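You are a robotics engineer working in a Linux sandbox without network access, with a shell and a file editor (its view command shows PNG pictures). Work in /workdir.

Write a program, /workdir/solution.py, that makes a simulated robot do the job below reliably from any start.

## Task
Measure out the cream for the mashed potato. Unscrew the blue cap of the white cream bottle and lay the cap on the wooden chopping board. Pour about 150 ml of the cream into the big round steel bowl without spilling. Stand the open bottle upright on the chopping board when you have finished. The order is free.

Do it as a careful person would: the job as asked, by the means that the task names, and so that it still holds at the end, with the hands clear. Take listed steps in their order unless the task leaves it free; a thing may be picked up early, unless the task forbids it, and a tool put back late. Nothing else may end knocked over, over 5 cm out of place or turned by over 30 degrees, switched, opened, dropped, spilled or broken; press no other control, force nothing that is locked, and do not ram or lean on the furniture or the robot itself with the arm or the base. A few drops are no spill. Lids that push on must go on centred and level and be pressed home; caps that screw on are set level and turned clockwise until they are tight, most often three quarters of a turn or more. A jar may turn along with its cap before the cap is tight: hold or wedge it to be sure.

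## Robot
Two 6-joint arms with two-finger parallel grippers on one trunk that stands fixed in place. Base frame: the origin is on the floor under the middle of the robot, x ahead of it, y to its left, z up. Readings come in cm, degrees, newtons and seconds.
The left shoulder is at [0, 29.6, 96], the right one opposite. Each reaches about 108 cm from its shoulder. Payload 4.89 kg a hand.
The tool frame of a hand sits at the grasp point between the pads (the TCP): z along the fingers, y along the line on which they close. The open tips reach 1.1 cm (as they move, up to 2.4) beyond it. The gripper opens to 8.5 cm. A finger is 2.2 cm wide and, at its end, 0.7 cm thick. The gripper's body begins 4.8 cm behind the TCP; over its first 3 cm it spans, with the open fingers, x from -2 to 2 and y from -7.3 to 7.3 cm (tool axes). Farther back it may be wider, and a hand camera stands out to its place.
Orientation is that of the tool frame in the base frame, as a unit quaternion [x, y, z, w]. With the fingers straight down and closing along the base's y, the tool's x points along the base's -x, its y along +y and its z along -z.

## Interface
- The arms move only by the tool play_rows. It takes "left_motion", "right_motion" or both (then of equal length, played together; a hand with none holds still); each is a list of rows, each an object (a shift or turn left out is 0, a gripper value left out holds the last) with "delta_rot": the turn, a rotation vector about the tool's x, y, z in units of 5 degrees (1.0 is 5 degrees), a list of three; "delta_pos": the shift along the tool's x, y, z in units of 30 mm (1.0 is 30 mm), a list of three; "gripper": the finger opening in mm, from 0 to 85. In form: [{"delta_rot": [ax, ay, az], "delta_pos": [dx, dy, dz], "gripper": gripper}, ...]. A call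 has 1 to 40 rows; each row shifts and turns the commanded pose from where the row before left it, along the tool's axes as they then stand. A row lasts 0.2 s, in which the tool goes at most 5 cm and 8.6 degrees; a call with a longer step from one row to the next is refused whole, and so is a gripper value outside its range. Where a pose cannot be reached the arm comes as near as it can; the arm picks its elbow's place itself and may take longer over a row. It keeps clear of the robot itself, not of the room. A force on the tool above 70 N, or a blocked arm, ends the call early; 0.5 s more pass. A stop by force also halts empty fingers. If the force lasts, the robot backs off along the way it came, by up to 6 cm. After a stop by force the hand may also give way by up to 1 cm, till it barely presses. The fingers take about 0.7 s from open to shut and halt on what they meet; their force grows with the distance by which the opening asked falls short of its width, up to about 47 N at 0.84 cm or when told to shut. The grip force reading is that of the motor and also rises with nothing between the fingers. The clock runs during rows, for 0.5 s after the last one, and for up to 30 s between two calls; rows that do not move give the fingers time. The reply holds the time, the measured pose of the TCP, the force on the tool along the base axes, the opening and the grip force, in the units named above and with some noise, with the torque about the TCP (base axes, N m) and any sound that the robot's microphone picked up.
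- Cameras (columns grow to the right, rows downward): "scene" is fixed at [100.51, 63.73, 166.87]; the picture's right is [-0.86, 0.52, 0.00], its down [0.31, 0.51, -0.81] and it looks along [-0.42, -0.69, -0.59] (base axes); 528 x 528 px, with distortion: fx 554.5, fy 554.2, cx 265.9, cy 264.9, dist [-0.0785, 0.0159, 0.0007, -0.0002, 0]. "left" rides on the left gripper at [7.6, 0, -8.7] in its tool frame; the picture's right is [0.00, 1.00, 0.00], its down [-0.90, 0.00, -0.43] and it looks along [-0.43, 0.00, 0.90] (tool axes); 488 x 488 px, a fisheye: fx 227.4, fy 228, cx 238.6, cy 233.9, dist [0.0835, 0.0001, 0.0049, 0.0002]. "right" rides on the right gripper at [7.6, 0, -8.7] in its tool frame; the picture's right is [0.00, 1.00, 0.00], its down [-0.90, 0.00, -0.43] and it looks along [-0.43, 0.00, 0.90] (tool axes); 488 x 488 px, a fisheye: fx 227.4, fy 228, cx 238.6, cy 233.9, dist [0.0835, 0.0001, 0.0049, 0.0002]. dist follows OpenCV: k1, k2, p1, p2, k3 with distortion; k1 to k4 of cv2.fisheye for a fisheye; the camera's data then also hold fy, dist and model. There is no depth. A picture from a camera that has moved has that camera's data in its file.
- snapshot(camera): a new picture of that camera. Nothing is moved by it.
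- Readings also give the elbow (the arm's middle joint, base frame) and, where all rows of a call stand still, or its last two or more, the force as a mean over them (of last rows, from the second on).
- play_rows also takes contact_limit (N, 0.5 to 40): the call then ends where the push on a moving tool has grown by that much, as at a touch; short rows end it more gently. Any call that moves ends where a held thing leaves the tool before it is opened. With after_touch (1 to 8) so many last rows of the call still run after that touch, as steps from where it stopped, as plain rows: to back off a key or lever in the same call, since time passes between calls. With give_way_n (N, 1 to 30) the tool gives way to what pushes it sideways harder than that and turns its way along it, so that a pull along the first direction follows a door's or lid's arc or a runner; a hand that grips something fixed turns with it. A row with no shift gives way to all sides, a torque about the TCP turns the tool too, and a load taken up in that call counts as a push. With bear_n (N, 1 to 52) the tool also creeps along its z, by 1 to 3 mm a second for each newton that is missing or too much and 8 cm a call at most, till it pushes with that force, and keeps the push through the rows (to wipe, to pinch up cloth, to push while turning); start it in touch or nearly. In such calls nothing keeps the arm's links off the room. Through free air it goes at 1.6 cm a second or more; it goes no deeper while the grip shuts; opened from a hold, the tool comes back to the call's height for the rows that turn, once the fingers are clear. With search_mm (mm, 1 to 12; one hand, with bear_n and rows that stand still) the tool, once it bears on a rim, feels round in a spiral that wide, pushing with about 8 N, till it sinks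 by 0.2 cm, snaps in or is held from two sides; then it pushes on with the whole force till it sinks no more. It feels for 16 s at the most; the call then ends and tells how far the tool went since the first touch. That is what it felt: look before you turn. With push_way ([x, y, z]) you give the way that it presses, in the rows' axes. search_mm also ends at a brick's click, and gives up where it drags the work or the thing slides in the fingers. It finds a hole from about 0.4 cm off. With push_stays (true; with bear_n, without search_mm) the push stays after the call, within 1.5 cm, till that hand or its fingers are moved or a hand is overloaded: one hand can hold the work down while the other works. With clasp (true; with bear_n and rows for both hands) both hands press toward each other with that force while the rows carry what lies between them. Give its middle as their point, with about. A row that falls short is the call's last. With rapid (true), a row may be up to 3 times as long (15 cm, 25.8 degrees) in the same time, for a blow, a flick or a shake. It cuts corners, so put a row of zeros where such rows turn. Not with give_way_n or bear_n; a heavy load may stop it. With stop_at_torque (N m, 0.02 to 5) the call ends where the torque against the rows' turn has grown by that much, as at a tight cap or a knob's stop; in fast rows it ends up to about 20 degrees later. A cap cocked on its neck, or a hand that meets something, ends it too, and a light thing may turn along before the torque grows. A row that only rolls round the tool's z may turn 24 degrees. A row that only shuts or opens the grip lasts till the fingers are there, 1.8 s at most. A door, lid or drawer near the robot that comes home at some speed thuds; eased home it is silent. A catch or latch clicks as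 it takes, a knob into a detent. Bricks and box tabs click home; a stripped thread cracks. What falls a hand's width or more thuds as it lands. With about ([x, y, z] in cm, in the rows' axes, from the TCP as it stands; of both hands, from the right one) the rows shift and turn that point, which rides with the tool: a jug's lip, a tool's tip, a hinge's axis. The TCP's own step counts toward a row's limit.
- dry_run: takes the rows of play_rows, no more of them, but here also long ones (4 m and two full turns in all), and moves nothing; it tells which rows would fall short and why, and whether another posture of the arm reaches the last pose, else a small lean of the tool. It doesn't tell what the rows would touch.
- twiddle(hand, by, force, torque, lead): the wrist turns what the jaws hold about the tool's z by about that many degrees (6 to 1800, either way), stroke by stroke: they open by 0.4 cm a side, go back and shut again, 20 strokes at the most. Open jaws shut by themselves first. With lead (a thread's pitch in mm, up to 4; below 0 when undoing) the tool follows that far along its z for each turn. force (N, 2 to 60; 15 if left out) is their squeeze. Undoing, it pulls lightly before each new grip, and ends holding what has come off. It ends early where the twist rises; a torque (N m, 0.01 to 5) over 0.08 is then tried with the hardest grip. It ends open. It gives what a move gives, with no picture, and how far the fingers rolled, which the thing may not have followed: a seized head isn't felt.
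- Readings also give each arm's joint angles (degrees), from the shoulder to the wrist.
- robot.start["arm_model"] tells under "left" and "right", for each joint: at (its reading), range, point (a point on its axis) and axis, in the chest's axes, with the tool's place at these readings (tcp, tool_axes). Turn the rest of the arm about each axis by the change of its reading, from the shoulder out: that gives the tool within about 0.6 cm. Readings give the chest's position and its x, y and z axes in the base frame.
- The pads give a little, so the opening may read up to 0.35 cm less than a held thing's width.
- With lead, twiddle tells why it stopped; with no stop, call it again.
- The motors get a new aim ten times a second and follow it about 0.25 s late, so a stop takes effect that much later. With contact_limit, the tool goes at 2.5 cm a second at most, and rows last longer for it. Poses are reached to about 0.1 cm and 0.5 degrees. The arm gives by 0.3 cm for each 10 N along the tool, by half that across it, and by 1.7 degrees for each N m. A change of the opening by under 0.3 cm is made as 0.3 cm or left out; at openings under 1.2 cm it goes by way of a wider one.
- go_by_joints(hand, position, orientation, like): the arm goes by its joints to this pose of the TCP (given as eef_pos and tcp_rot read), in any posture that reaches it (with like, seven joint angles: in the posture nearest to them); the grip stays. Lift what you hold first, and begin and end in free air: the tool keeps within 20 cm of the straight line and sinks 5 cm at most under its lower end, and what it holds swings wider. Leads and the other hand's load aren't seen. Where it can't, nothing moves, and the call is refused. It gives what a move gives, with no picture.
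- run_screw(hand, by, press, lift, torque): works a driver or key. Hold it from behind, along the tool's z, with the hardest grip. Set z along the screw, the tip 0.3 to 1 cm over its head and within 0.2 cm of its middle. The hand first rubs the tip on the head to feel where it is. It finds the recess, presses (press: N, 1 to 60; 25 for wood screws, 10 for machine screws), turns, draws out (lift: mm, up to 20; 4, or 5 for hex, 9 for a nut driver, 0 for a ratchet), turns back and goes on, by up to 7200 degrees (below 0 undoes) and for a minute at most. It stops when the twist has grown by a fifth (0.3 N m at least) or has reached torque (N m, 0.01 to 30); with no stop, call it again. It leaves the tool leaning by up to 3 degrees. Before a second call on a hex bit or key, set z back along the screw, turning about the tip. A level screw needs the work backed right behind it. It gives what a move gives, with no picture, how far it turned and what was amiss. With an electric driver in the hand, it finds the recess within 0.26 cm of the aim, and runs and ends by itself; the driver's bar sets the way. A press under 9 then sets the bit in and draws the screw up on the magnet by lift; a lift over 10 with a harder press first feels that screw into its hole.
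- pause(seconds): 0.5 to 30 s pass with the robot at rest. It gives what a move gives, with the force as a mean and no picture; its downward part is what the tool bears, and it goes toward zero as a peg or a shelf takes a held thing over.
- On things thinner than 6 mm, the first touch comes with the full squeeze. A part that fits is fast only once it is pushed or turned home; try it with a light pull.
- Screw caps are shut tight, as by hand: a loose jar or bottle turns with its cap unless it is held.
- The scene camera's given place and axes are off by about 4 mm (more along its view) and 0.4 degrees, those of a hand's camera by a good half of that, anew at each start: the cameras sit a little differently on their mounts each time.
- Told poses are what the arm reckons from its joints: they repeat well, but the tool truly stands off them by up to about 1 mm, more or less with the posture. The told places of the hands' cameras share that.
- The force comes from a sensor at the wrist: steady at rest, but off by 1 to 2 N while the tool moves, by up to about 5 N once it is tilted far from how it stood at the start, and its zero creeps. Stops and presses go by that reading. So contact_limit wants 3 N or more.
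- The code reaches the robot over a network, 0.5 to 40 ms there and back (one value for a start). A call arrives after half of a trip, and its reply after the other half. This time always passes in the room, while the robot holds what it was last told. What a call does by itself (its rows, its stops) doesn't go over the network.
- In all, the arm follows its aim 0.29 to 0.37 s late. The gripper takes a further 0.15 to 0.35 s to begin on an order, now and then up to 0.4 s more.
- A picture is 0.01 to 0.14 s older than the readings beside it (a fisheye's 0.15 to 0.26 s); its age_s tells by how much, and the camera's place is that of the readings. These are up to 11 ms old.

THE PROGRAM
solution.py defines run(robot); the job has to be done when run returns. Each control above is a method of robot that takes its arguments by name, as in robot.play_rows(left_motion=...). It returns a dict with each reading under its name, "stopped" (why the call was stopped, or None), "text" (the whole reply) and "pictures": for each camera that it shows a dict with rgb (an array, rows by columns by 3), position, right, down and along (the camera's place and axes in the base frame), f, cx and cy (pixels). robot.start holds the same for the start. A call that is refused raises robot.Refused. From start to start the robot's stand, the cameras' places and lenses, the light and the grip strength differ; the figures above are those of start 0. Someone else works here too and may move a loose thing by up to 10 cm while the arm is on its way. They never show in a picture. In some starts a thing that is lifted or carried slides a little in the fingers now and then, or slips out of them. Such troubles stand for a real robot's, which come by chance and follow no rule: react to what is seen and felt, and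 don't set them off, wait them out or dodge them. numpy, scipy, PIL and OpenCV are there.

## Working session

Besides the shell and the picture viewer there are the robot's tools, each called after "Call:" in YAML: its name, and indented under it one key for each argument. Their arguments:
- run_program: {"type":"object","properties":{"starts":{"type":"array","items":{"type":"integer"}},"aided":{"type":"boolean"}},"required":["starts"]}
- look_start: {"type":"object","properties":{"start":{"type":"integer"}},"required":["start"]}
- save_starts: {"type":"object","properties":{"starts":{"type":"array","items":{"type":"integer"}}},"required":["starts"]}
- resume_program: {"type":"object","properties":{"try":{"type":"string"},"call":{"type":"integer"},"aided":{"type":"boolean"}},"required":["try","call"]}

Start 0 reads:
time: 0.0
left_eef_pos: [36.82, 12.2, 131.93]
left_tcp_rot: [0.0, 1.0, 0.0, 0.0]
left_contact_force: [0.0, 0.0, 0.0]
left_torque: [0.0, 0.0, 0.0]
left_width: 8.51
left_finger_force: 0.1
left_joint angles: [25.8, -5.6, 0.0, 68.5, 62.9, 90.0, 25.8]
left_elbow: [1.89, 43.2, 138.29]
right_eef_pos: [32.97, -20.48, 130.93]
right_tcp_rot: [0.0, 1.0, 0.0, 0.0]
right_contact_force: [0.0, 0.0, 0.0]
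right_torque: [0.0, 0.0, 0.0]
right_width: 8.51
right_finger_force: 0.1
right_joint angles: [15.7, -17.4, 0.0, 79.1, 61.7, 90.0, 15.7]
right_elbow: [-6.41, -44.8, 136.61]
chest position: [-0.0, 0.0, 96.0]
chest axes: [[1.0, 0.0, 0.0], [0.0, 1.0, 0.0], [0.0, 0.0, 1.0]]
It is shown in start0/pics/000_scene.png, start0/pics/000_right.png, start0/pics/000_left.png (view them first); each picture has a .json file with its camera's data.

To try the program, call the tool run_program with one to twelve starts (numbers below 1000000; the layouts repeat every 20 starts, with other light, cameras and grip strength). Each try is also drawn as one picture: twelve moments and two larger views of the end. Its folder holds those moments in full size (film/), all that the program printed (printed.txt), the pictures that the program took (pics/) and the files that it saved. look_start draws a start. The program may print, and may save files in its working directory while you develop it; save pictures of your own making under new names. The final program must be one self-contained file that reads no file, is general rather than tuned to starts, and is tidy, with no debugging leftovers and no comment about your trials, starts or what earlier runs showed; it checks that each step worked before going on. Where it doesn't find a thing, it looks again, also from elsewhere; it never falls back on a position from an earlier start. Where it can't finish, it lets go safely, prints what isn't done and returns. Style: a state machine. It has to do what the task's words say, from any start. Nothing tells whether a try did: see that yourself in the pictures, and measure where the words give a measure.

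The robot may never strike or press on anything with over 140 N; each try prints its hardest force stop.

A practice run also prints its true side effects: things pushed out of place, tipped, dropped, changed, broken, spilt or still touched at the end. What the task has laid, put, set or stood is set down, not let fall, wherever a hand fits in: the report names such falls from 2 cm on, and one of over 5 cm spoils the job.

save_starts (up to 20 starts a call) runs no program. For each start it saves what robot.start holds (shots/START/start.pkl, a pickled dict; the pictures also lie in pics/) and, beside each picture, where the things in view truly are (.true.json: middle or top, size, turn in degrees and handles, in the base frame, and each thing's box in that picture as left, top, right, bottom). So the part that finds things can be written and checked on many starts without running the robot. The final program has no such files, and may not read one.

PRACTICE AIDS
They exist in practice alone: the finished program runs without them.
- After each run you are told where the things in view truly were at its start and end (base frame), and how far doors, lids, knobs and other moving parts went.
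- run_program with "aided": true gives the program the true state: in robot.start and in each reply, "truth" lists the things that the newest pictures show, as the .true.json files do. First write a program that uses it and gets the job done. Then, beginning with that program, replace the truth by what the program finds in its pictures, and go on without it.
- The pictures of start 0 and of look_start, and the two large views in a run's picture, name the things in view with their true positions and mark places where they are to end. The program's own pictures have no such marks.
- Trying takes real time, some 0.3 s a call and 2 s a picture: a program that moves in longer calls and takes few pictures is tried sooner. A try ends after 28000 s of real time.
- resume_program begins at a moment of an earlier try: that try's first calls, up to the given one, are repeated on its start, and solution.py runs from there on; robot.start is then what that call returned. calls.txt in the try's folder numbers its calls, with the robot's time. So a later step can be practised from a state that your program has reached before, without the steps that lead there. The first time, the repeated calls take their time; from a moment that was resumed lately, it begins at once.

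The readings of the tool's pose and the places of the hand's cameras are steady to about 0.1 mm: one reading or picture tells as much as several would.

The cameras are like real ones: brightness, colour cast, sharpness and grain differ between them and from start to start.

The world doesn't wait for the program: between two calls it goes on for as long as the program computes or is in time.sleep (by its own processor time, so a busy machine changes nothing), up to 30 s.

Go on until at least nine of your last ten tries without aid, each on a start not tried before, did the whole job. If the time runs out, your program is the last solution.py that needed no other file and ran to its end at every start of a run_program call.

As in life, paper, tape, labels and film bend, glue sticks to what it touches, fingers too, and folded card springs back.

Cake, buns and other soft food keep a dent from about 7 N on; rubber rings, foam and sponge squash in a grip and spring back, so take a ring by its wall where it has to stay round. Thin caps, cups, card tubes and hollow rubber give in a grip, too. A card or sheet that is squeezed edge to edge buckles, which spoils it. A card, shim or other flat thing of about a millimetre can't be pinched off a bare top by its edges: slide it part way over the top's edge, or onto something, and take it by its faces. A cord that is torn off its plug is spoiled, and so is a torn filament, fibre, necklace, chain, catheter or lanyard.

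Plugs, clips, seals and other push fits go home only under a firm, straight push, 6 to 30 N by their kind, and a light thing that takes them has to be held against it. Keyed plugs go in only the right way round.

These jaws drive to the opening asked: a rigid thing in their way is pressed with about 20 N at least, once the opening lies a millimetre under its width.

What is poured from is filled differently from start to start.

```bash
cd /workdir; ls -laR . | head -50; cat start0/pics/*.json; nproc; free -g; python3 -c "import numpy, scipy, cv2, PIL; print(numpy.__version__, scipy.__version__, cv2.__version__, PIL.__version__)"; python3 --version
```

```text
.:
total 16
drwxr-xr-x  4 agent agent 4096 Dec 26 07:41 .
drwxr-xr-x 22 root  root  4096 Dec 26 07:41 ..
drwxr-xr-x  2 agent agent 4096 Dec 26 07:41 pics
drwxr-xr-x  3 agent agent 4096 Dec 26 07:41 start0

./pics:
total 8
drwxr-xr-x 2 agent agent 4096 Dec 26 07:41 .
drwxr-xr-x 4 agent agent 4096 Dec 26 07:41 ..

./start0:
total 12
drwxr-xr-x 3 agent agent 4096 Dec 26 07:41 .
drwxr-xr-x 4 agent agent 4096 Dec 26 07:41 ..
drwxr-xr-x 2 agent agent 4096 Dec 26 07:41 pics

./start0/pics:
total 1036
drwxr-xr-x 2 agent agent   4096 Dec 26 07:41 .
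drwxr-xr-x 3 agent agent   4096 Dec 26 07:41 ..
-rw-r--r-- 1 agent agent    268 Jan  1  1970 000_left.json
-rw-r--r-- 1 agent agent 340810 Jan  1  1970 000_left.png
-rw-r--r-- 1 agent agent    267 Jan  1  1970 000_right.json
-rw-r--r-- 1 agent agent 340445 Jan  1  1970 000_right.png
-rw-r--r-- 1 agent agent    272 Jan  1  1970 000_scene.json
-rw-r--r-- 1 agent agent 352041 Jan  1  1970 000_scene.png
{"position": [29.29, 12.2, 140.64], "right": [0.0003, 1.0, -0.0006], "down": [0.9021, 0.0001, 0.4317], "along": [0.4317, -0.0006, -0.9021], "f": 227.4, "cx": 238.6, "cy": 233.9, "fy": 228.0, "dist": [0.0835, 0.0001, 0.0049, 0.0002], "model": "fisheye", "age_s": 0.187}{"position": [25.46, -20.44, 139.62], "right": [0.0002, 1.0, -0.0005], "down": [0.9025, 0.0, 0.4308], "along": [0.4308, -0.0005, -0.9025], "f": 227.4, "cx": 238.6, "cy": 233.9, "fy": 228.0, "dist": [0.0835, 0.0001, 0.0049, 0.0002], "model": "fisheye", "age_s": 0.214}{"position": [100.51, 63.73, 166.87], "right": [-0.8551, 0.5185, 0.0], "down": [0.3062, 0.505, -0.807], "along": [-0.4184, -0.69, -0.5906], "f": 554.5, "cx": 265.9, "cy": 264.9, "fy": 554.2, "dist": [-0.0785, 0.0159, 0.0007, -0.0002, 0], "model": "radial", "age_s": 0.022}2
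               total        used        free      shared  buff/cache   available
Mem:               3           0           3           0           0           3
Swap:              0           0           0
2.3.5 1.16.1 4.12.0 12.3.0
Python 3.13.15
```

View /workdir/start0/pics/000_scene.png

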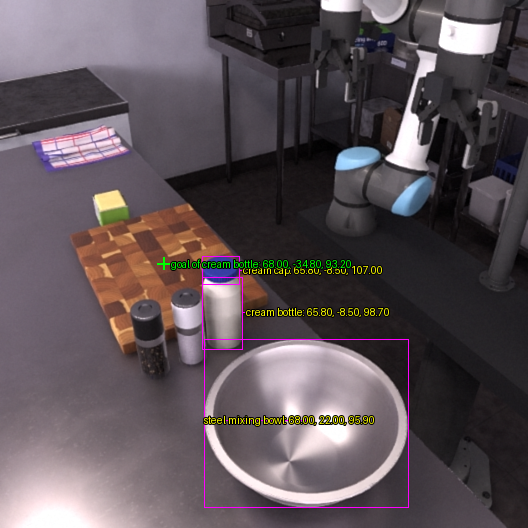

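View /workdir/start0/pics/000_right.png

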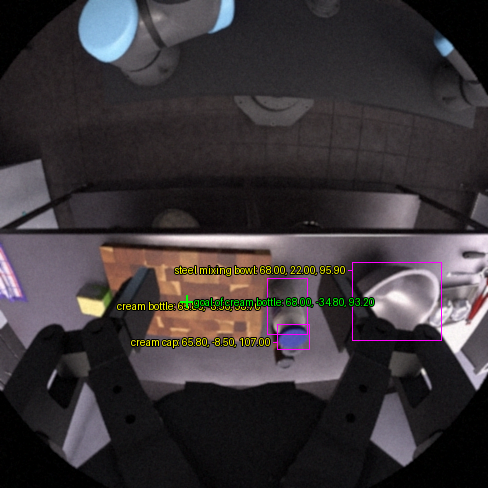

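View /workdir/start0/pics/000_left.png

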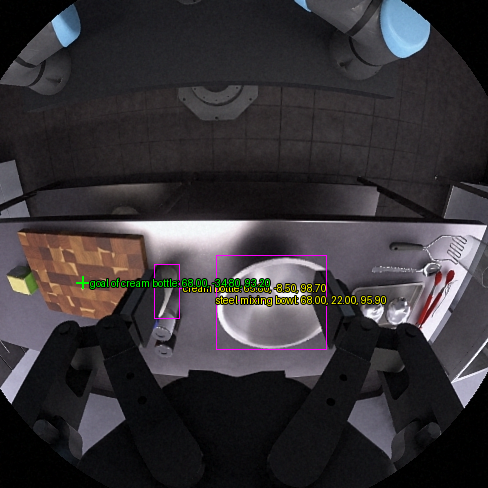

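Call:
save_starts:
  starts: [0,1,2,3,4,5,6,7,8,9,10,11,12,13,14,15,16,17,18,19]

```text
shots/0: start.pkl, pics/000_scene.true.json, pics/000_right.true.json, pics/000_left.true.json
shots/1: start.pkl, pics/000_scene.true.json, pics/000_right.true.json, pics/000_left.true.json
shots/2: start.pkl, pics/000_scene.true.json, pics/000_right.true.json, pics/000_left.true.json
shots/3: start.pkl, pics/000_scene.true.json, pics/000_right.true.json, pics/000_left.true.json
shots/4: start.pkl, pics/000_scene.true.json, pics/000_right.true.json, pics/000_left.true.json
shots/5: start.pkl, pics/000_scene.true.json, pics/000_right.true.json, pics/000_left.true.json
shots/6: start.pkl, pics/000_scene.true.json, pics/000_right.true.json, pics/000_left.true.json
shots/7: start.pkl, pics/000_scene.true.json, pics/000_right.true.json, pics/000_left.true.json
shots/8: start.pkl, pics/000_scene.true.json, pics/000_right.true.json, pics/000_left.true.json
shots/9: start.pkl, pics/000_scene.true.json, pics/000_right.true.json, pics/000_left.true.json
shots/10: start.pkl, pics/000_scene.true.json, pics/000_right.true.json, pics/000_left.true.json
shots/11: start.pkl, pics/000_scene.true.json, pics/000_right.true.json, pics/000_left.true.json
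shots/12: start.pkl, pics/000_scene.true.json, pics/000_right.true.json, pics/000_left.true.json
shots/13: start.pkl, pics/000_scene.true.json, pics/000_right.true.json, pics/000_left.true.json
shots/14: start.pkl, pics/000_scene.true.json, pics/000_right.true.json, pics/000_left.true.json
shots/15: start.pkl, pics/000_scene.true.json, pics/000_right.true.json, pics/000_left.true.json
shots/16: start.pkl, pics/000_scene.true.json, pics/000_right.true.json, pics/000_left.true.json
shots/17: start.pkl, pics/000_scene.true.json, pics/000_right.true.json, pics/000_left.true.json
shots/18: start.pkl, pics/000_scene.true.json, pics/000_right.true.json, pics/000_left.true.json
shots/19: start.pkl, pics/000_scene.true.json, pics/000_right.true.json, pics/000_left.true.json
```

```bash
cd /workdir; ls -R shots/0; cat shots/0/pics/*.true.json; python3 -c "
import pickle, pprint
d=pickle.load(open('shots/0/start.pkl','rb'))
for k,v in d.items():
    if k=='pictures':
        for c,p in v.items():
            print(c,{kk:(vv if kk!='rgb' else vv.shape) for kk,vv in p.items()})
    else:
        print(k,':'); pprint.pprint(v,width=200)
"
```

```text
shots/0:
pics
start.pkl

shots/0/pics:
000_left.json
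000_left.png
000_left.true.json
000_right.json
000_right.png
000_right.true.json
000_scene.json
000_scene.png
000_scene.true.json
{"time_s": 0.0, "things": [{"name": "cream bottle", "centre": [65.8, -8.5, 98.7], "size": [6.9, 6.9, 17.4], "yaw": 65.0, "tilt": 0, "foot_top_z": [90.0, 107.4], "box": [154, 264, 179, 318]}, {"name": "steel mixing bowl", "centre": [68.0, 22.0, 95.9], "size": [29.4, 29.4, 11.8], "yaw": 90.0, "tilt": 0, "foot_top_z": [90.0, 101.8], "box": [216, 255, 326, 349]}, {"name": "chopping board", "top": [68.0, -34.8, 93.2], "size": [40.0, 28.0], "yaw": 90.0}, {"name": "cream cap", "centre": [65.8, -8.5, 107.0], "size": [6.3, 6.3, 1.4], "yaw": 65.0, "tilt": 0, "foot_top_z": [106.3, 107.7]}]}{"time_s": 0.0, "things": [{"name": "cream bottle", "centre": [65.8, -8.5, 98.7], "size": [6.9, 6.9, 17.4], "yaw": 65.0, "tilt": 0, "foot_top_z": [90.0, 107.4], "box": [267, 278, 307, 334]}, {"name": "steel mixing bowl", "centre": [68.0, 22.0, 95.9], "size": [29.4, 29.4, 11.8], "yaw": 90.0, "tilt": 0, "foot_top_z": [90.0, 101.8], "box": [352, 262, 441, 340]}, {"name": "chopping board", "top": [68.0, -34.8, 93.2], "size": [40.0, 28.0], "yaw": 90.0}, {"name": "cream cap", "centre": [65.8, -8.5, 107.0], "size": [6.3, 6.3, 1.4], "yaw": 65.0, "tilt": 0, "foot_top_z": [106.3, 107.7], "box": [277, 324, 309, 349]}]}{"time_s": 0.0, "things": [{"name": "cream bottle", "centre": [65.8, -8.5, 98.7], "size": [6.9, 6.9, 17.4], "yaw": 65.0, "tilt": 0, "foot_top_z": [90.0, 107.4], "box": [202, 277, 242, 349]}, {"name": "steel mixing bowl", "centre": [68.0, 22.0, 95.9], "size": [29.4, 29.4, 11.8], "yaw": 90.0, "tilt": 0, "foot_top_z": [90.0, 101.8], "box": [204, 339, 408, 507]}, {"name": "chopping board", "top": [68.0, -34.8, 93.2], "size": [40.0, 28.0], "yaw": 90.0}, {"name": "cream cap",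 "centre": [65.8, -8.5, 107.0], "size": [6.3, 6.3, 1.4], "yaw": 65.0, "tilt": 0, "foot_top_z": [106.3, 107.7], "box": [202, 256, 239, 284]}]}stopped :
None
text :
('time: 0.0\n'
 'left_eef_pos: [36.82, 12.2, 131.93]\n'
 'left_tcp_rot: [0.0, 1.0, 0.0, 0.0]\n'
 'left_contact_force: [0.0, 0.0, 0.0]\n'
 'left_torque: [0.0, 0.0, 0.0]\n'
 'left_width: 8.51\n'
 'left_finger_force: 0.1\n'
 'left_joint angles: [25.8, -5.6, 0.0, 68.5, 62.9, 90.0, 25.8]\n'
 'left_elbow: [1.89, 43.2, 138.29]\n'
 'right_eef_pos: [32.97, -20.48, 130.93]\n'
 'right_tcp_rot: [0.0, 1.0, 0.0, 0.0]\n'
 'right_contact_force: [0.0, 0.0, 0.0]\n'
 'right_torque: [0.0, 0.0, 0.0]\n'
 'right_width: 8.51\n'
 'right_finger_force: 0.1\n'
 'right_joint angles: [15.7, -17.4, 0.0, 79.1, 61.7, 90.0, 15.7]\n'
 'right_elbow: [-6.41, -44.8, 136.61]\n'
 'chest position: [-0.0, 0.0, 96.0]\n'
 'chest axes: [[1.0, 0.0, 0.0], [0.0, 1.0, 0.0], [0.0, 0.0, 1.0]]')
time :
0.0
left_eef_pos :
[36.82, 12.2, 131.93]
left_tcp_rot :
[0.0, 1.0, 0.0, 0.0]
left_contact_force :
[0.0, 0.0, 0.0]
left_torque :
[0.0, 0.0, 0.0]
left_width :
8.51
left_finger_force :
0.1
left_joint angles :
[25.8, -5.6, 0.0, 68.5, 62.9, 90.0, 25.8]
left_elbow :
[1.89, 43.2, 138.29]
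right_eef_pos :
[32.97, -20.48, 130.93]
right_tcp_rot :
[0.0, 1.0, 0.0, 0.0]
right_contact_force :
[0.0, 0.0, 0.0]
right_torque :
[0.0, 0.0, 0.0]
right_width :
8.51
right_finger_force :
0.1
right_joint angles :
[15.7, -17.4, 0.0, 79.1, 61.7, 90.0, 15.7]
right_elbow :
[-6.41, -44.8, 136.61]
chest position :
[-0.0, 0.0, 96.0]
chest axes :
[[1.0, 0.0, 0.0], [0.0, 1.0, 0.0], [0.0, 0.0, 1.0]]
scene {'position': array([100.51,  63.73, 166.87]), 'right': array([-0.8551,  0.5185,  0.    ]), 'down': array([ 0.3062,  0.505 , -0.807 ]), 'along': array([-0.4184, -0.69  , -0.5906]), 'f': 554.5, 'cx': 265.9, 'cy': 264.9, 'fy': 554.2, 'dist': array([-0.0785,  0.0159,  0.0007, -0.0002,  0.    ]), 'model': 'radial', 'age_s': 0.022, 'rgb': (528, 528, 3)}
right {'position': array([ 25.46, -20.44, 139.62]), 'right': array([ 2.e-04,  1.e+00, -5.e-04]), 'down': array([0.9025, 0.    , 0.4308]), 'along': array([ 4.308e-01, -5.000e-04, -9.025e-01]), 'f': 227.4, 'cx': 238.6, 'cy': 233.9, 'fy': 228.0, 'dist': array([0.0835, 0.0001, 0.0049, 0.0002]), 'model': 'fisheye', 'age_s': 0.214, 'rgb': (488, 488, 3)}
left {'position': array([ 29.29,  12.2 , 140.64]), 'right': array([ 3.e-04,  1.e+00, -6.e-04]), 'down': array([9.021e-01, 1.000e-04, 4.317e-01]), 'along': array([ 4.317e-01, -6.000e-04, -9.021e-01]), 'f': 227.4, 'cx': 238.6, 'cy': 233.9, 'fy': 228.0, 'dist': array([0.0835, 0.0001, 0.0049, 0.0002]), 'model': 'fisheye', 'age_s': 0.187, 'rgb': (488, 488, 3)}
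arm_model :
{'left': {'at': [25.81, -5.63, 0.0, 68.51, 62.9, 90.0, 25.82],
          'axis': [[0.0, 0.0, -1.0], [0.4354, 0.9002, 0.0], [0.0, 0.0, 0.0], [0.4354, 0.9002, 0.0], [-0.4354, -0.9002, 0.0], [0.9002, -0.4354, 0.0003], [-0.0003, 0.0001, 1.0]],
          'point': [[6.0, 42.0, 0.0], [-0.01, 29.58, 0.0], [-0.01, 29.58, 0.0], [1.94, 43.19, 42.29], [33.35, 27.99, 60.16], [27.82, 16.56, 60.16], [36.83, 12.21, 50.17]],
          'range': [[-170.0, 170.0], [-95.0, 112.0], [0.0, 0.0], [2.0, 164.0], [-66.0, 273.0], [-170.0, 170.0], [-175.0, 175.0]],
          'slides': [False, False, False, False, False, False, False],
          'tcp': [36.83, 12.21, 35.96],
          'tool_axes': [[-1.0, -0.0001, -0.0003], [-0.0001, 1.0, -0.0001], [0.0003, -0.0001, -1.0]]},
 'right': {'at': [15.73, -17.38, 0.0, 79.08, 61.66, 90.01, 15.72],
           'axis': [[0.0, 0.0, 1.0], [-0.2711, 0.9626, 0.0], [0.0, 0.0, 0.0], [-0.2711, 0.9626, 0.0], [0.2711, -0.9626, 0.0], [-0.9626, -0.2711, 0.0007], [-0.0007, -0.0003, -1.0]],
           'point': [[6.0, -42.0, 0.0], [2.26, -28.72, 0.0], [2.26, -28.72, 0.0], [-6.41, -44.77, 40.56], [26.82, -35.41, 59.14], [23.37, -23.19, 59.14], [32.99, -20.48, 49.14]],
           'range': [[-170.0, 170.0], [-95.0, 112.0], [0.0, 0.0], [2.0, 164.0], [-66.0, 273.0], [-170.0, 170.0], [-175.0, 175.0]],
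           'slides': [False, False, False, False, False, False, False],
           'tcp': [32.98, -20.48, 34.93],
           'tool_axes': [[-1.0, -0.0001, 0.0007], [-0.0001, 1.0, -0.0003], [-0.0007, -0.0003, -1.0]]}}
```

```bash
cd /workdir; mkdir -p dev view; cat > dev/summ.py <<'E'
import pickle, json, numpy as np
from PIL import Image, ImageDraw
for s in range(20):
    d=pickle.load(open(f'shots/{s}/start.pkl','rb'))
    t=json.load(open(f'shots/{s}/pics/000_scene.true.json'))
    print(s, 'L',d['left_eef_pos'],'R',d['right_eef_pos'],'chest',d['chest position'],'cam',d['pictures']['scene']['position'], d['pictures']['scene']['rgb'].shape, d['pictures']['scene']['f'], d['pictures']['left']['rgb'].shape, d['pictures']['left']['f'])
    for th in t['things']:
        print('    ',{k:v for k,v in th.items() if k!='box'})
for c in ['scene','left','right']:
  for part in range(0,20,6 if c=='scene' else 12):
    n=6 if c=='scene' else 12
    W=528 if c=='scene' else 400
    cols=3 if c=='scene' else 4
    im=Image.new('RGB',(W*cols,W*(n//cols)))
    for i,s in enumerate(range(part,min(part+n,20))):
        d=pickle.load(open(f'shots/{s}/start.pkl','rb'))
        a=Image.fromarray(d['pictures'][c]['rgb']).resize((W,W))
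        ImageDraw.Draw(a).text((5,5),str(s),fill=(255,255,0))
        im.paste(a,((i%cols)*W,(i//cols)*W))
    im.save(f'view/{c}_{part}.png')
E
python3 dev/summ.py
```

```text
0 L [36.82, 12.2, 131.93] R [32.97, -20.48, 130.93] chest [-0.0, 0.0, 96.0] cam [100.51  63.73 166.87] (528, 528, 3) 554.5 (488, 488, 3) 227.4
     {'name': 'cream bottle', 'centre': [65.8, -8.5, 98.7], 'size': [6.9, 6.9, 17.4], 'yaw': 65.0, 'tilt': 0, 'foot_top_z': [90.0, 107.4]}
     {'name': 'steel mixing bowl', 'centre': [68.0, 22.0, 95.9], 'size': [29.4, 29.4, 11.8], 'yaw': 90.0, 'tilt': 0, 'foot_top_z': [90.0, 101.8]}
     {'name': 'chopping board', 'top': [68.0, -34.8, 93.2], 'size': [40.0, 28.0], 'yaw': 90.0}
     {'name': 'cream cap', 'centre': [65.8, -8.5, 107.0], 'size': [6.3, 6.3, 1.4], 'yaw': 65.0, 'tilt': 0, 'foot_top_z': [106.3, 107.7]}
1 L [37.77, 8.88, 122.6] R [40.43, -24.81, 129.64] chest [-0.0, -0.0, 95.99] cam [ 71.74 -83.35 169.47] (528, 528, 3) 489.8 (488, 488, 3) 227.4
     {'name': 'cream bottle', 'centre': [60.8, -3.5, 98.7], 'size': [6.9, 6.9, 17.4], 'yaw': 65.0, 'tilt': 0, 'foot_top_z': [90.0, 107.4]}
     {'name': 'steel mixing bowl', 'centre': [63.0, 27.0, 95.9], 'size': [29.4, 29.4, 11.8], 'yaw': 90.0, 'tilt': 0, 'foot_top_z': [90.0, 101.8]}
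     {'name': 'chopping board', 'top': [63.0, -29.8, 93.2], 'size': [40.0, 28.0], 'yaw': 90.0}
     {'name': 'cream cap', 'centre': [60.8, -3.5, 107.0], 'size': [6.3, 6.3, 1.4], 'yaw': 65.0, 'tilt': 0, 'foot_top_z': [106.3, 107.7]}
     {'name': 'salt mill head', 'centre': [68.5, -2.0, 102.2], 'handles': [[68.5, -2.0, 102.3]], 'moves': 'turns', 'axis': [0.0, 0.0, -1.0], 'pivot': [68.5, -2.0, 101.9], 'now': 0.0, 'shut_open': [0.0, 360.0]}
     {'name': 'salt mill', 'centre': [68.5, -2.0, 94.9], 'size': [5.4, 5.4, 9.8], 'yaw': 90.0, 'tilt': 0, 'foot_top_z': [90.0, 99.8]}
     {'name': 'end-grain chopping board', 'centre': [63.0, -29.8, 91.6], 'size': [43.6, 31.5, 3.3], 'yaw': 87.0, 'tilt': 0, 'foot_top_z': [90.0, 93.3]}
     {'name': 'pepper mill head', 'centre': [75.8, -2.8, 102.2], 'handles': [[75.8, -2.8, 102.3]], 'moves': 'turns', 'axis': [0.0, 0.0, -1.0], 'pivot': [75.8, -2.8, 101.9], 'now': 0.0, 'shut_open': [0.0, 360.0]}
2 L [44.64, 16.1, 125.25] R [35.54, -15.56, 131.62] chest [0.01, -0.02, 96.01] cam [ 97.52  74.81 164.2 ] (528, 528, 3) 568.4 (488, 488, 3) 227.4
     {'name': 'cream bottle', 'centre': [70.8, -3.5, 98.7], 'size': [6.9, 6.9, 17.4], 'yaw': 65.0, 'tilt': 0, 'foot_top_z': [90.0, 107.4]}
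     {'name': 'steel mixing bowl', 'centre': [73.0, 27.0, 95.9], 'size': [29.4, 29.4, 11.8], 'yaw': 90.0, 'tilt': 0, 'foot_top_z': [90.0, 101.8]}
     {'name': 'chopping board', 'top': [73.0, -29.8, 93.2], 'size': [40.0, 28.0], 'yaw': 90.0}
     {'name': 'cream cap', 'centre': [70.8, -3.5, 107.0], 'size': [6.3, 6.3, 1.4], 'yaw': 65.0, 'tilt': 0, 'foot_top_z': [106.3, 107.7]}
     {'name': 'salt mill head', 'centre': [78.5, -2.0, 102.2], 'handles': [[78.5, -2.0, 102.3]], 'moves': 'turns', 'axis': [0.0, 0.0, -1.0], 'pivot': [78.5, -2.0, 101.9], 'now': 0.0, 'shut_open': [0.0, 360.0]}
3 L [36.41, 13.38, 125.52] R [32.67, -20.92, 134.42] chest [0.02, 0.01, 95.99] cam [ 81.13 -69.04 187.  ] (528, 528, 3) 448.8 (488, 488, 3) 227.4
     {'name': 'cream bottle', 'centre': [65.8, -3.5, 98.7], 'size': [6.9, 6.9, 17.4], 'yaw': 65.0, 'tilt': 0, 'foot_top_z': [90.0, 107.4]}
     {'name': 'steel mixing bowl', 'centre': [68.0, 27.0, 95.9], 'size': [29.4, 29.4, 11.8], 'yaw': 90.0, 'tilt': 0, 'foot_top_z': [90.0, 101.8]}
     {'name': 'chopping board', 'top': [68.0, -29.8, 93.2], 'size': [40.0, 28.0], 'yaw': 90.0}
     {'name': 'cream cap', 'centre': [65.8, -3.5, 107.0], 'size': [6.3, 6.3, 1.4], 'yaw': 65.0, 'tilt': 0, 'foot_top_z': [106.3, 107.7]}
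4 L [37.44, 10.09, 129.55] R [32.83, -20.62, 133.81] chest [0.01, -0.0, 96.0] cam [ 50.49 -78.34 185.92] (528, 528, 3) 569.2 (488, 488, 3) 227.4
     {'name': 'cream bottle', 'centre': [65.8, -8.5, 98.7], 'size': [6.9, 6.9, 17.4], 'yaw': 65.0, 'tilt': 0, 'foot_top_z': [90.0, 107.4]}
     {'name': 'steel mixing bowl', 'centre': [68.0, 22.0, 95.9], 'size': [29.4, 29.4, 11.8], 'yaw': 90.0, 'tilt': 0, 'foot_top_z': [90.0, 101.8]}
     {'name': 'chopping board', 'top': [68.0, -34.8, 93.2], 'size': [40.0, 28.0], 'yaw': 90.0}
     {'name': 'cream cap', 'centre': [65.8, -8.5, 107.0], 'size': [6.3, 6.3, 1.4], 'yaw': 65.0, 'tilt': 0, 'foot_top_z': [106.3, 107.7]}
5 L [43.56, 18.68, 125.4] R [33.87, -18.89, 133.01] chest [-0.01, 0.0, 95.99] cam [ 57.05 -86.7  167.71] (528, 528, 3) 505.4 (488, 488, 3) 227.4
     {'name': 'cream bottle', 'centre': [60.8, -3.5, 98.7], 'size': [6.9, 6.9, 17.4], 'yaw': 65.0, 'tilt': 0, 'foot_top_z': [90.0, 107.4]}
     {'name': 'steel mixing bowl', 'centre': [63.0, 27.0, 95.9], 'size': [29.4, 29.4, 11.8], 'yaw': 90.0, 'tilt': 0, 'foot_top_z': [90.0, 101.8]}
     {'name': 'chopping board', 'top': [63.0, -29.8, 93.2], 'size': [40.0, 28.0], 'yaw': 90.0}
     {'name': 'cream cap', 'centre': [60.8, -3.5, 107.0], 'size': [6.3, 6.3, 1.4], 'yaw': 65.0, 'tilt': 0, 'foot_top_z': [106.3, 107.7]}
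     {'name': 'salt mill head', 'centre': [68.5, -2.0, 102.2], 'handles': [[68.5, -2.0, 102.3]], 'moves': 'turns', 'axis': [0.0, 0.0, -1.0], 'pivot': [68.5, -2.0, 101.9], 'now': 0.0, 'shut_open': [0.0, 360.0]}
     {'name': 'salt mill', 'centre': [68.5, -2.0, 94.9], 'size': [5.4, 5.4, 9.8], 'yaw': 90.0, 'tilt': 0, 'foot_top_z': [90.0, 99.8]}
6 L [43.6, 18.84, 122.56] R [33.79, -19.02, 133.92] chest [-0.02, 0.01, 96.01] cam [ 70.9  -71.52 188.59] (528, 528, 3) 487.7 (488, 488, 3) 227.4
     {'name': 'cream bottle', 'centre': [70.8, -3.5, 98.7], 'size': [6.9, 6.9, 17.4], 'yaw': 65.0, 'tilt': 0, 'foot_top_z': [90.0, 107.4]}
     {'name': 'steel mixing bowl', 'centre': [73.0, 27.0, 95.9], 'size': [29.4, 29.4, 11.8], 'yaw': 90.0, 'tilt': 0, 'foot_top_z': [90.0, 101.8]}
     {'name': 'chopping board', 'top': [73.0, -29.8, 93.2], 'size': [40.0, 28.0], 'yaw': 90.0}
     {'name': 'cream cap', 'centre': [70.8, -3.5, 107.0], 'size': [6.3, 6.3, 1.4], 'yaw': 65.0, 'tilt': 0, 'foot_top_z': [106.3, 107.7]}
7 L [37.32, 10.56, 128.21] R [32.82, -20.71, 131.92] chest [0.01, -0.01, 96.02] cam [ 63.76 -88.53 166.43] (528, 528, 3) 486.0 (488, 488, 3) 227.4
     {'name': 'cream bottle', 'centre': [65.8, -3.5, 98.7], 'size': [6.9, 6.9, 17.4], 'yaw': 65.0, 'tilt': 0, 'foot_top_z': [90.0, 107.4]}
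     {'name': 'steel mixing bowl', 'centre': [68.0, 27.0, 95.9], 'size': [29.4, 29.4, 11.8], 'yaw': 90.0, 'tilt': 0, 'foot_top_z': [90.0, 101.8]}
     {'name': 'chopping board', 'top': [68.0, -29.8, 93.2], 'size': [40.0, 28.0], 'yaw': 90.0}
     {'name': 'cream cap', 'centre': [65.8, -3.5, 107.0], 'size': [6.3, 6.3, 1.4], 'yaw': 65.0, 'tilt': 0, 'foot_top_z': [106.3, 107.7]}
8 L [37.55, 9.86, 131.76] R [48.15, -28.68, 125.74] chest [-0.02, -0.0, 96.01] cam [108.14  52.29 222.15] (528, 528, 3) 646.1 (488, 488, 3) 227.4
     {'name': 'cream bottle', 'centre': [65.8, -8.5, 98.7], 'size': [6.9, 6.9, 17.4], 'yaw': 65.0, 'tilt': 0, 'foot_top_z': [90.0, 107.4]}
     {'name': 'steel mixing bowl', 'centre': [68.0, 22.0, 95.9], 'size': [29.4, 29.4, 11.8], 'yaw': 90.0, 'tilt': 0, 'foot_top_z': [90.0, 101.8]}
     {'name': 'chopping board', 'top': [68.0, -34.8, 93.2], 'size': [40.0, 28.0], 'yaw': 90.0}
     {'name': 'cream cap', 'centre': [65.8, -8.5, 107.0], 'size': [6.3, 6.3, 1.4], 'yaw': 65.0, 'tilt': 0, 'foot_top_z': [106.3, 107.7]}
     {'name': 'end-grain chopping board', 'centre': [68.0, -34.8, 91.6], 'size': [43.6, 31.5, 3.3], 'yaw': 87.0, 'tilt': 0, 'foot_top_z': [90.0, 93.3]}
     {'name': 'salt mill head', 'centre': [73.5, -7.0, 102.2], 'handles': [[73.5, -7.0, 102.3]], 'moves': 'turns', 'axis': [0.0, 0.0, -1.0], 'pivot': [73.5, -7.0, 101.9], 'now': 0.0, 'shut_open': [0.0, 360.0]}
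     {'name': 'salt mill', 'centre': [73.5, -7.0, 94.9], 'size': [5.4, 5.4, 9.8], 'yaw': 90.0, 'tilt': 0, 'foot_top_z': [90.0, 99.8]}
9 L [36.17, 13.94, 128.27] R [47.42, -29.78, 125.33] chest [-0.01, 0.0, 96.0] cam [ 92.15  55.91 182.63] (528, 528, 3) 553.2 (488, 488, 3) 227.4
     {'name': 'cream bottle', 'centre': [60.8, -3.5, 98.7], 'size': [6.9, 6.9, 17.4], 'yaw': 65.0, 'tilt': 0, 'foot_top_z': [90.0, 107.4]}
     {'name': 'steel mixing bowl', 'centre': [63.0, 27.0, 95.9], 'size': [29.4, 29.4, 11.8], 'yaw': 90.0, 'tilt': 0, 'foot_top_z': [90.0, 101.8]}
     {'name': 'chopping board', 'top': [63.0, -29.8, 93.2], 'size': [40.0, 28.0], 'yaw': 90.0}
     {'name': 'cream cap', 'centre': [60.8, -3.5, 107.0], 'size': [6.3, 6.3, 1.4], 'yaw': 65.0, 'tilt': 0, 'foot_top_z': [106.3, 107.7]}
     {'name': 'end-grain chopping board', 'centre': [63.0, -29.8, 91.6], 'size': [43.6, 31.5, 3.3], 'yaw': 87.0, 'tilt': 0, 'foot_top_z': [90.0, 93.3]}
     {'name': 'salt mill head', 'centre': [68.5, -2.0, 102.2], 'handles': [[68.5, -2.0, 102.3]], 'moves': 'turns', 'axis': [0.0, 0.0, -1.0], 'pivot': [68.5, -2.0, 101.9], 'now': 0.0, 'shut_open': [0.0, 360.0]}
10 L [45.36, 13.88, 122.63] R [34.68, -17.39, 131.22] chest [-0.01, 0.02, 95.99] cam [114.09  60.7  169.35] (528, 528, 3) 492.9 (488, 488, 3) 227.4
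     {'name': 'cream bottle', 'centre': [70.8, -3.5, 98.7], 'size': [6.9, 6.9, 17.4], 'yaw': 65.0, 'tilt': 0, 'foot_top_z': [90.0, 107.4]}
     {'name': 'steel mixing bowl', 'centre': [73.0, 27.0, 95.9], 'size': [29.4, 29.4, 11.8], 'yaw': 90.0, 'tilt': 0, 'foot_top_z': [90.0, 101.8]}
     {'name': 'chopping board', 'top': [73.0, -29.8, 93.2], 'size': [40.0, 28.0], 'yaw': 90.0}
     {'name': 'cream cap', 'centre': [70.8, -3.5, 107.0], 'size': [6.3, 6.3, 1.4], 'yaw': 65.0, 'tilt': 0, 'foot_top_z': [106.3, 107.7]}
     {'name': 'salt mill head', 'centre': [78.5, -2.0, 102.2], 'handles': [[78.5, -2.0, 102.3]], 'moves': 'turns', 'axis': [0.0, 0.0, -1.0], 'pivot': [78.5, -2.0, 101.9], 'now': 0.0, 'shut_open': [0.0, 360.0]}
11 L [43.49, 18.86, 126.06] R [42.01, -22.02, 128.03] chest [0.0, -0.0, 96.02] cam [ 76.75 -82.1  171.18] (528, 528, 3) 453.7 (488, 488, 3) 227.4
     {'name': 'cream bottle', 'centre': [65.8, -3.5, 98.7], 'size': [6.9, 6.9, 17.4], 'yaw': 65.0, 'tilt': 0, 'foot_top_z': [90.0, 107.4]}
     {'name': 'steel mixing bowl', 'centre': [68.0, 27.0, 95.9], 'size': [29.4, 29.4, 11.8], 'yaw': 90.0, 'tilt': 0, 'foot_top_z': [90.0, 101.8]}
     {'name': 'chopping board', 'top': [68.0, -29.8, 93.2], 'size': [40.0, 28.0], 'yaw': 90.0}
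     {'name': 'cream cap', 'centre': [65.8, -3.5, 107.0], 'size': [6.3, 6.3, 1.4], 'yaw': 65.0, 'tilt': 0, 'foot_top_z': [106.3, 107.7]}
     {'name': 'salt mill head', 'centre': [73.5, -2.0, 102.2], 'handles': [[73.5, -2.0, 102.3]], 'moves': 'turns', 'axis': [0.0, 0.0, -1.0], 'pivot': [73.5, -2.0, 101.9], 'now': 0.0, 'shut_open': [0.0, 360.0]}
12 L [45.27, 14.21, 122.61] R [32.83, -20.7, 131.94] chest [-0.0, 0.01, 96.01] cam [ 80.61 -78.55 181.32] (528, 528, 3) 456.9 (488, 488, 3) 227.4
     {'name': 'cream bottle', 'centre': [65.8, -8.5, 98.7], 'size': [6.9, 6.9, 17.4], 'yaw': 65.0, 'tilt': 0, 'foot_top_z': [90.0, 107.4]}
     {'name': 'steel mixing bowl', 'centre': [68.0, 22.0, 95.9], 'size': [29.4, 29.4, 11.8], 'yaw': 90.0, 'tilt': 0, 'foot_top_z': [90.0, 101.8]}
     {'name': 'chopping board', 'top': [68.0, -34.8, 93.2], 'size': [40.0, 28.0], 'yaw': 90.0}
     {'name': 'cream cap', 'centre': [65.8, -8.5, 107.0], 'size': [6.3, 6.3, 1.4], 'yaw': 65.0, 'tilt': 0, 'foot_top_z': [106.3, 107.7]}
     {'name': 'salt mill head', 'centre': [73.5, -7.0, 102.2], 'handles': [[73.5, -7.0, 102.3]], 'moves': 'turns', 'axis': [0.0, 0.0, -1.0], 'pivot': [73.5, -7.0, 101.9], 'now': 0.0, 'shut_open': [0.0, 360.0]}
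     {'name': 'salt mill', 'centre': [73.5, -7.0, 94.9], 'size': [5.4, 5.4, 9.8], 'yaw': 90.0, 'tilt': 0, 'foot_top_z': [90.0, 99.8]}
13 L [37.72, 8.9, 127.98] R [50.6, -24.17, 122.6] chest [0.01, -0.0, 96.0] cam [ 87.79  77.38 214.1 ] (528, 528, 3) 646.1 (488, 488, 3) 227.4
     {'name': 'cream bottle', 'centre': [60.8, -3.5, 98.7], 'size': [6.9, 6.9, 17.4], 'yaw': 65.0, 'tilt': 0, 'foot_top_z': [90.0, 107.4]}
     {'name': 'steel mixing bowl', 'centre': [63.0, 27.0, 95.9], 'size': [29.4, 29.4, 11.8], 'yaw': 90.0, 'tilt': 0, 'foot_top_z': [90.0, 101.8]}
     {'name': 'chopping board', 'top': [63.0, -29.8, 93.2], 'size': [40.0, 28.0], 'yaw': 90.0}
     {'name': 'cream cap', 'centre': [60.8, -3.5, 107.0], 'size': [6.3, 6.3, 1.4], 'yaw': 65.0, 'tilt': 0, 'foot_top_z': [106.3, 107.7]}
     {'name': 'end-grain chopping board', 'centre': [63.0, -29.8, 91.6], 'size': [43.6, 31.5, 3.3], 'yaw': 88.0, 'tilt': 0, 'foot_top_z': [90.0, 93.3]}
     {'name': 'salt mill head', 'centre': [68.5, -2.0, 102.2], 'handles': [[68.5, -2.0, 102.3]], 'moves': 'turns', 'axis': [0.0, 0.0, -1.0], 'pivot': [68.5, -2.0, 101.9], 'now': 0.0, 'shut_open': [0.0, 360.0]}
     {'name': 'pepper mill head', 'centre': [75.8, -2.8, 102.2], 'handles': [[75.8, -2.8, 102.3]], 'moves': 'turns', 'axis': [0.0, 0.0, -1.0], 'pivot': [75.8, -2.8, 101.9], 'now': 0.0, 'shut_open': [0.0, 360.0]}
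     {'name': 'salt mill', 'centre': [68.5, -2.0, 94.9], 'size': [5.4, 5.4, 9.8], 'yaw': 90.0, 'tilt': 0, 'foot_top_z': [90.0, 99.8]}
     {'name': 'pepper mill', 'centre': [75.8, -2.8, 94.9], 'size': [5.4, 5.4, 9.8], 'yaw': 90.0, 'tilt': 0, 'foot_top_z': [90.0, 99.8]}
14 L [37.42, 10.37, 128.75] R [44.08, -17.44, 125.29] chest [-0.0, 0.01, 96.01] cam [ 76.47 -90.44 161.85] (528, 528, 3) 481.8 (488, 488, 3) 227.4
     {'name': 'cream bottle', 'centre': [70.8, -3.5, 98.7], 'size': [6.9, 6.9, 17.4], 'yaw': 65.0, 'tilt': 0, 'foot_top_z': [90.0, 107.4]}
     {'name': 'steel mixing bowl', 'centre': [73.0, 27.0, 95.9], 'size': [29.4, 29.4, 11.8], 'yaw': 90.0, 'tilt': 0, 'foot_top_z': [90.0, 101.8]}
     {'name': 'chopping board', 'top': [73.0, -29.8, 93.2], 'size': [40.0, 28.0], 'yaw': 90.0}
     {'name': 'cream cap', 'centre': [70.8, -3.5, 107.0], 'size': [6.3, 6.3, 1.4], 'yaw': 65.0, 'tilt': 0, 'foot_top_z': [106.3, 107.7]}
     {'name': 'salt mill head', 'centre': [78.5, -2.0, 102.2], 'handles': [[78.5, -2.0, 102.3]], 'moves': 'turns', 'axis': [0.0, 0.0, -1.0], 'pivot': [78.5, -2.0, 101.9], 'now': 0.0, 'shut_open': [0.0, 360.0]}
15 L [45.57, 13.11, 122.6] R [32.63, -20.92, 133.42] chest [0.0, 0.01, 95.99] cam [ 94.37 -62.35 186.45] (528, 528, 3) 474.7 (488, 488, 3) 227.4
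     {'name': 'cream bottle', 'centre': [65.8, -3.5, 98.7], 'size': [6.9, 6.9, 17.4], 'yaw': 65.0, 'tilt': 0, 'foot_top_z': [90.0, 107.4]}
     {'name': 'steel mixing bowl', 'centre': [68.0, 27.0, 95.9], 'size': [29.4, 29.4, 11.8], 'yaw': 90.0, 'tilt': 0, 'foot_top_z': [90.0, 101.8]}
     {'name': 'chopping board', 'top': [68.0, -29.8, 93.2], 'size': [40.0, 28.0], 'yaw': 90.0}
     {'name': 'cream cap', 'centre': [65.8, -3.5, 107.0], 'size': [6.3, 6.3, 1.4], 'yaw': 65.0, 'tilt': 0, 'foot_top_z': [106.3, 107.7]}
     {'name': 'salt mill head', 'centre': [73.5, -2.0, 102.2], 'handles': [[73.5, -2.0, 102.3]], 'moves': 'turns', 'axis': [0.0, 0.0, -1.0], 'pivot': [73.5, -2.0, 101.9], 'now': 0.0, 'shut_open': [0.0, 360.0]}
     {'name': 'salt mill', 'centre': [73.5, -2.0, 94.9], 'size': [5.4, 5.4, 9.8], 'yaw': 90.0, 'tilt': 0, 'foot_top_z': [90.0, 99.8]}
     {'name': 'pepper mill head', 'centre': [80.8, -2.8, 102.2], 'handles': [[80.8, -2.8, 102.3]], 'moves': 'turns', 'axis': [0.0, 0.0, -1.0], 'pivot': [80.8, -2.8, 101.9], 'now': 0.0, 'shut_open': [0.0, 360.0]}
16 L [35.51, 15.7, 128.45] R [36.07, -14.37, 133.17] chest [-0.01, 0.01, 96.0] cam [133.63   2.37 183.54] (528, 528, 3) 427.3 (488, 488, 3) 227.4
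     {'name': 'cream bottle', 'centre': [70.8, -3.5, 98.7], 'size': [6.9, 6.9, 17.4], 'yaw': 65.0, 'tilt': 0, 'foot_top_z': [90.0, 107.4]}
     {'name': 'steel mixing bowl', 'centre': [73.0, 27.0, 95.9], 'size': [29.4, 29.4, 11.8], 'yaw': 90.0, 'tilt': 0, 'foot_top_z': [90.0, 101.8]}
     {'name': 'chopping board', 'top': [73.0, -29.8, 93.2], 'size': [40.0, 28.0], 'yaw': 90.0}
     {'name': 'cream cap', 'centre': [70.8, -3.5, 107.0], 'size': [6.3, 6.3, 1.4], 'yaw': 65.0, 'tilt': 0, 'foot_top_z': [106.3, 107.7]}
17 L [44.46, 16.54, 122.6] R [43.33, -19.32, 125.31] chest [0.01, -0.01, 96.0] cam [ 84.7  -85.22 163.84] (528, 528, 3) 482.9 (488, 488, 3) 227.4
     {'name': 'cream bottle', 'centre': [65.8, -3.5, 98.7], 'size': [6.9, 6.9, 17.4], 'yaw': 65.0, 'tilt': 0, 'foot_top_z': [90.0, 107.4]}
     {'name': 'steel mixing bowl', 'centre': [68.0, 27.0, 95.9], 'size': [29.4, 29.4, 11.8], 'yaw': 90.0, 'tilt': 0, 'foot_top_z': [90.0, 101.8]}
     {'name': 'chopping board', 'top': [68.0, -29.8, 93.2], 'size': [40.0, 28.0], 'yaw': 90.0}
     {'name': 'cream cap', 'centre': [65.8, -3.5, 107.0], 'size': [6.3, 6.3, 1.4], 'yaw': 65.0, 'tilt': 0, 'foot_top_z': [106.3, 107.7]}
     {'name': 'salt mill head', 'centre': [73.5, -2.0, 102.2], 'handles': [[73.5, -2.0, 102.3]], 'moves': 'turns', 'axis': [0.0, 0.0, -1.0], 'pivot': [73.5, -2.0, 101.9], 'now': 0.0, 'shut_open': [0.0, 360.0]}
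     {'name': 'end-grain chopping board', 'centre': [68.0, -29.8, 91.6], 'size': [43.6, 31.5, 3.3], 'yaw': 88.0, 'tilt': 0, 'foot_top_z': [90.0, 93.3]}
     {'name': 'salt mill', 'centre': [73.5, -2.0, 94.9], 'size': [5.4, 5.4, 9.8], 'yaw': 90.0, 'tilt': 0, 'foot_top_z': [90.0, 99.8]}
18 L [45.64, 12.96, 122.53] R [42.33, -21.31, 126.68] chest [0.01, -0.01, 96.0] cam [ 94.68 -75.7  172.  ] (528, 528, 3) 475.8 (488, 488, 3) 227.4
     {'name': 'cream bottle', 'centre': [65.8, -3.5, 98.7], 'size': [6.9, 6.9, 17.4], 'yaw': 65.0, 'tilt': 0, 'foot_top_z': [90.0, 107.4]}
     {'name': 'steel mixing bowl', 'centre': [68.0, 27.0, 95.9], 'size': [29.4, 29.4, 11.8], 'yaw': 90.0, 'tilt': 0, 'foot_top_z': [90.0, 101.8]}
     {'name': 'chopping board', 'top': [68.0, -29.8, 93.2], 'size': [40.0, 28.0], 'yaw': 90.0}
     {'name': 'cream cap', 'centre': [65.8, -3.5, 107.0], 'size': [6.3, 6.3, 1.4], 'yaw': 65.0, 'tilt': 0, 'foot_top_z': [106.3, 107.7]}
     {'name': 'salt mill head', 'centre': [73.5, -2.0, 102.2], 'handles': [[73.5, -2.0, 102.3]], 'moves': 'turns', 'axis': [0.0, 0.0, -1.0], 'pivot': [73.5, -2.0, 101.9], 'now': 0.0, 'shut_open': [0.0, 360.0]}
     {'name': 'salt mill', 'centre': [73.5, -2.0, 94.9], 'size': [5.4, 5.4, 9.8], 'yaw': 90.0, 'tilt': 0, 'foot_top_z': [90.0, 99.8]}
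     {'name': 'pepper mill head', 'centre': [80.8, -2.8, 102.2], 'handles': [[80.8, -2.8, 102.3]], 'moves': 'turns', 'axis': [0.0, 0.0, -1.0], 'pivot': [80.8, -2.8, 101.9], 'now': 0.0, 'shut_open': [0.0, 360.0]}
     {'name': 'end-grain chopping board', 'centre': [68.0, -29.8, 91.6], 'size': [43.6, 31.5, 3.3], 'yaw': 88.0, 'tilt': 0, 'foot_top_z': [90.0, 93.3]}
19 L [36.96, 11.75, 130.97] R [35.36, -15.92, 131.39] chest [-0.01, 0.0, 96.0] cam [111.65  65.52 161.08] (528, 528, 3) 489.1 (488, 488, 3) 227.4
     {'name': 'cream bottle', 'centre': [65.8, -3.5, 98.7], 'size': [6.9, 6.9, 17.4], 'yaw': 65.0, 'tilt': 0, 'foot_top_z': [90.0, 107.4]}
     {'name': 'steel mixing bowl', 'centre': [68.0, 27.0, 95.9], 'size': [29.4, 29.4, 11.8], 'yaw': 90.0, 'tilt': 0, 'foot_top_z': [90.0, 101.8]}
     {'name': 'chopping board', 'top': [68.0, -29.8, 93.2], 'size': [40.0, 28.0], 'yaw': 90.0}
     {'name': 'cream cap', 'centre': [65.8, -3.5, 107.0], 'size': [6.3, 6.3, 1.4], 'yaw': 65.0, 'tilt': 0, 'foot_top_z': [106.3, 107.7]}
```

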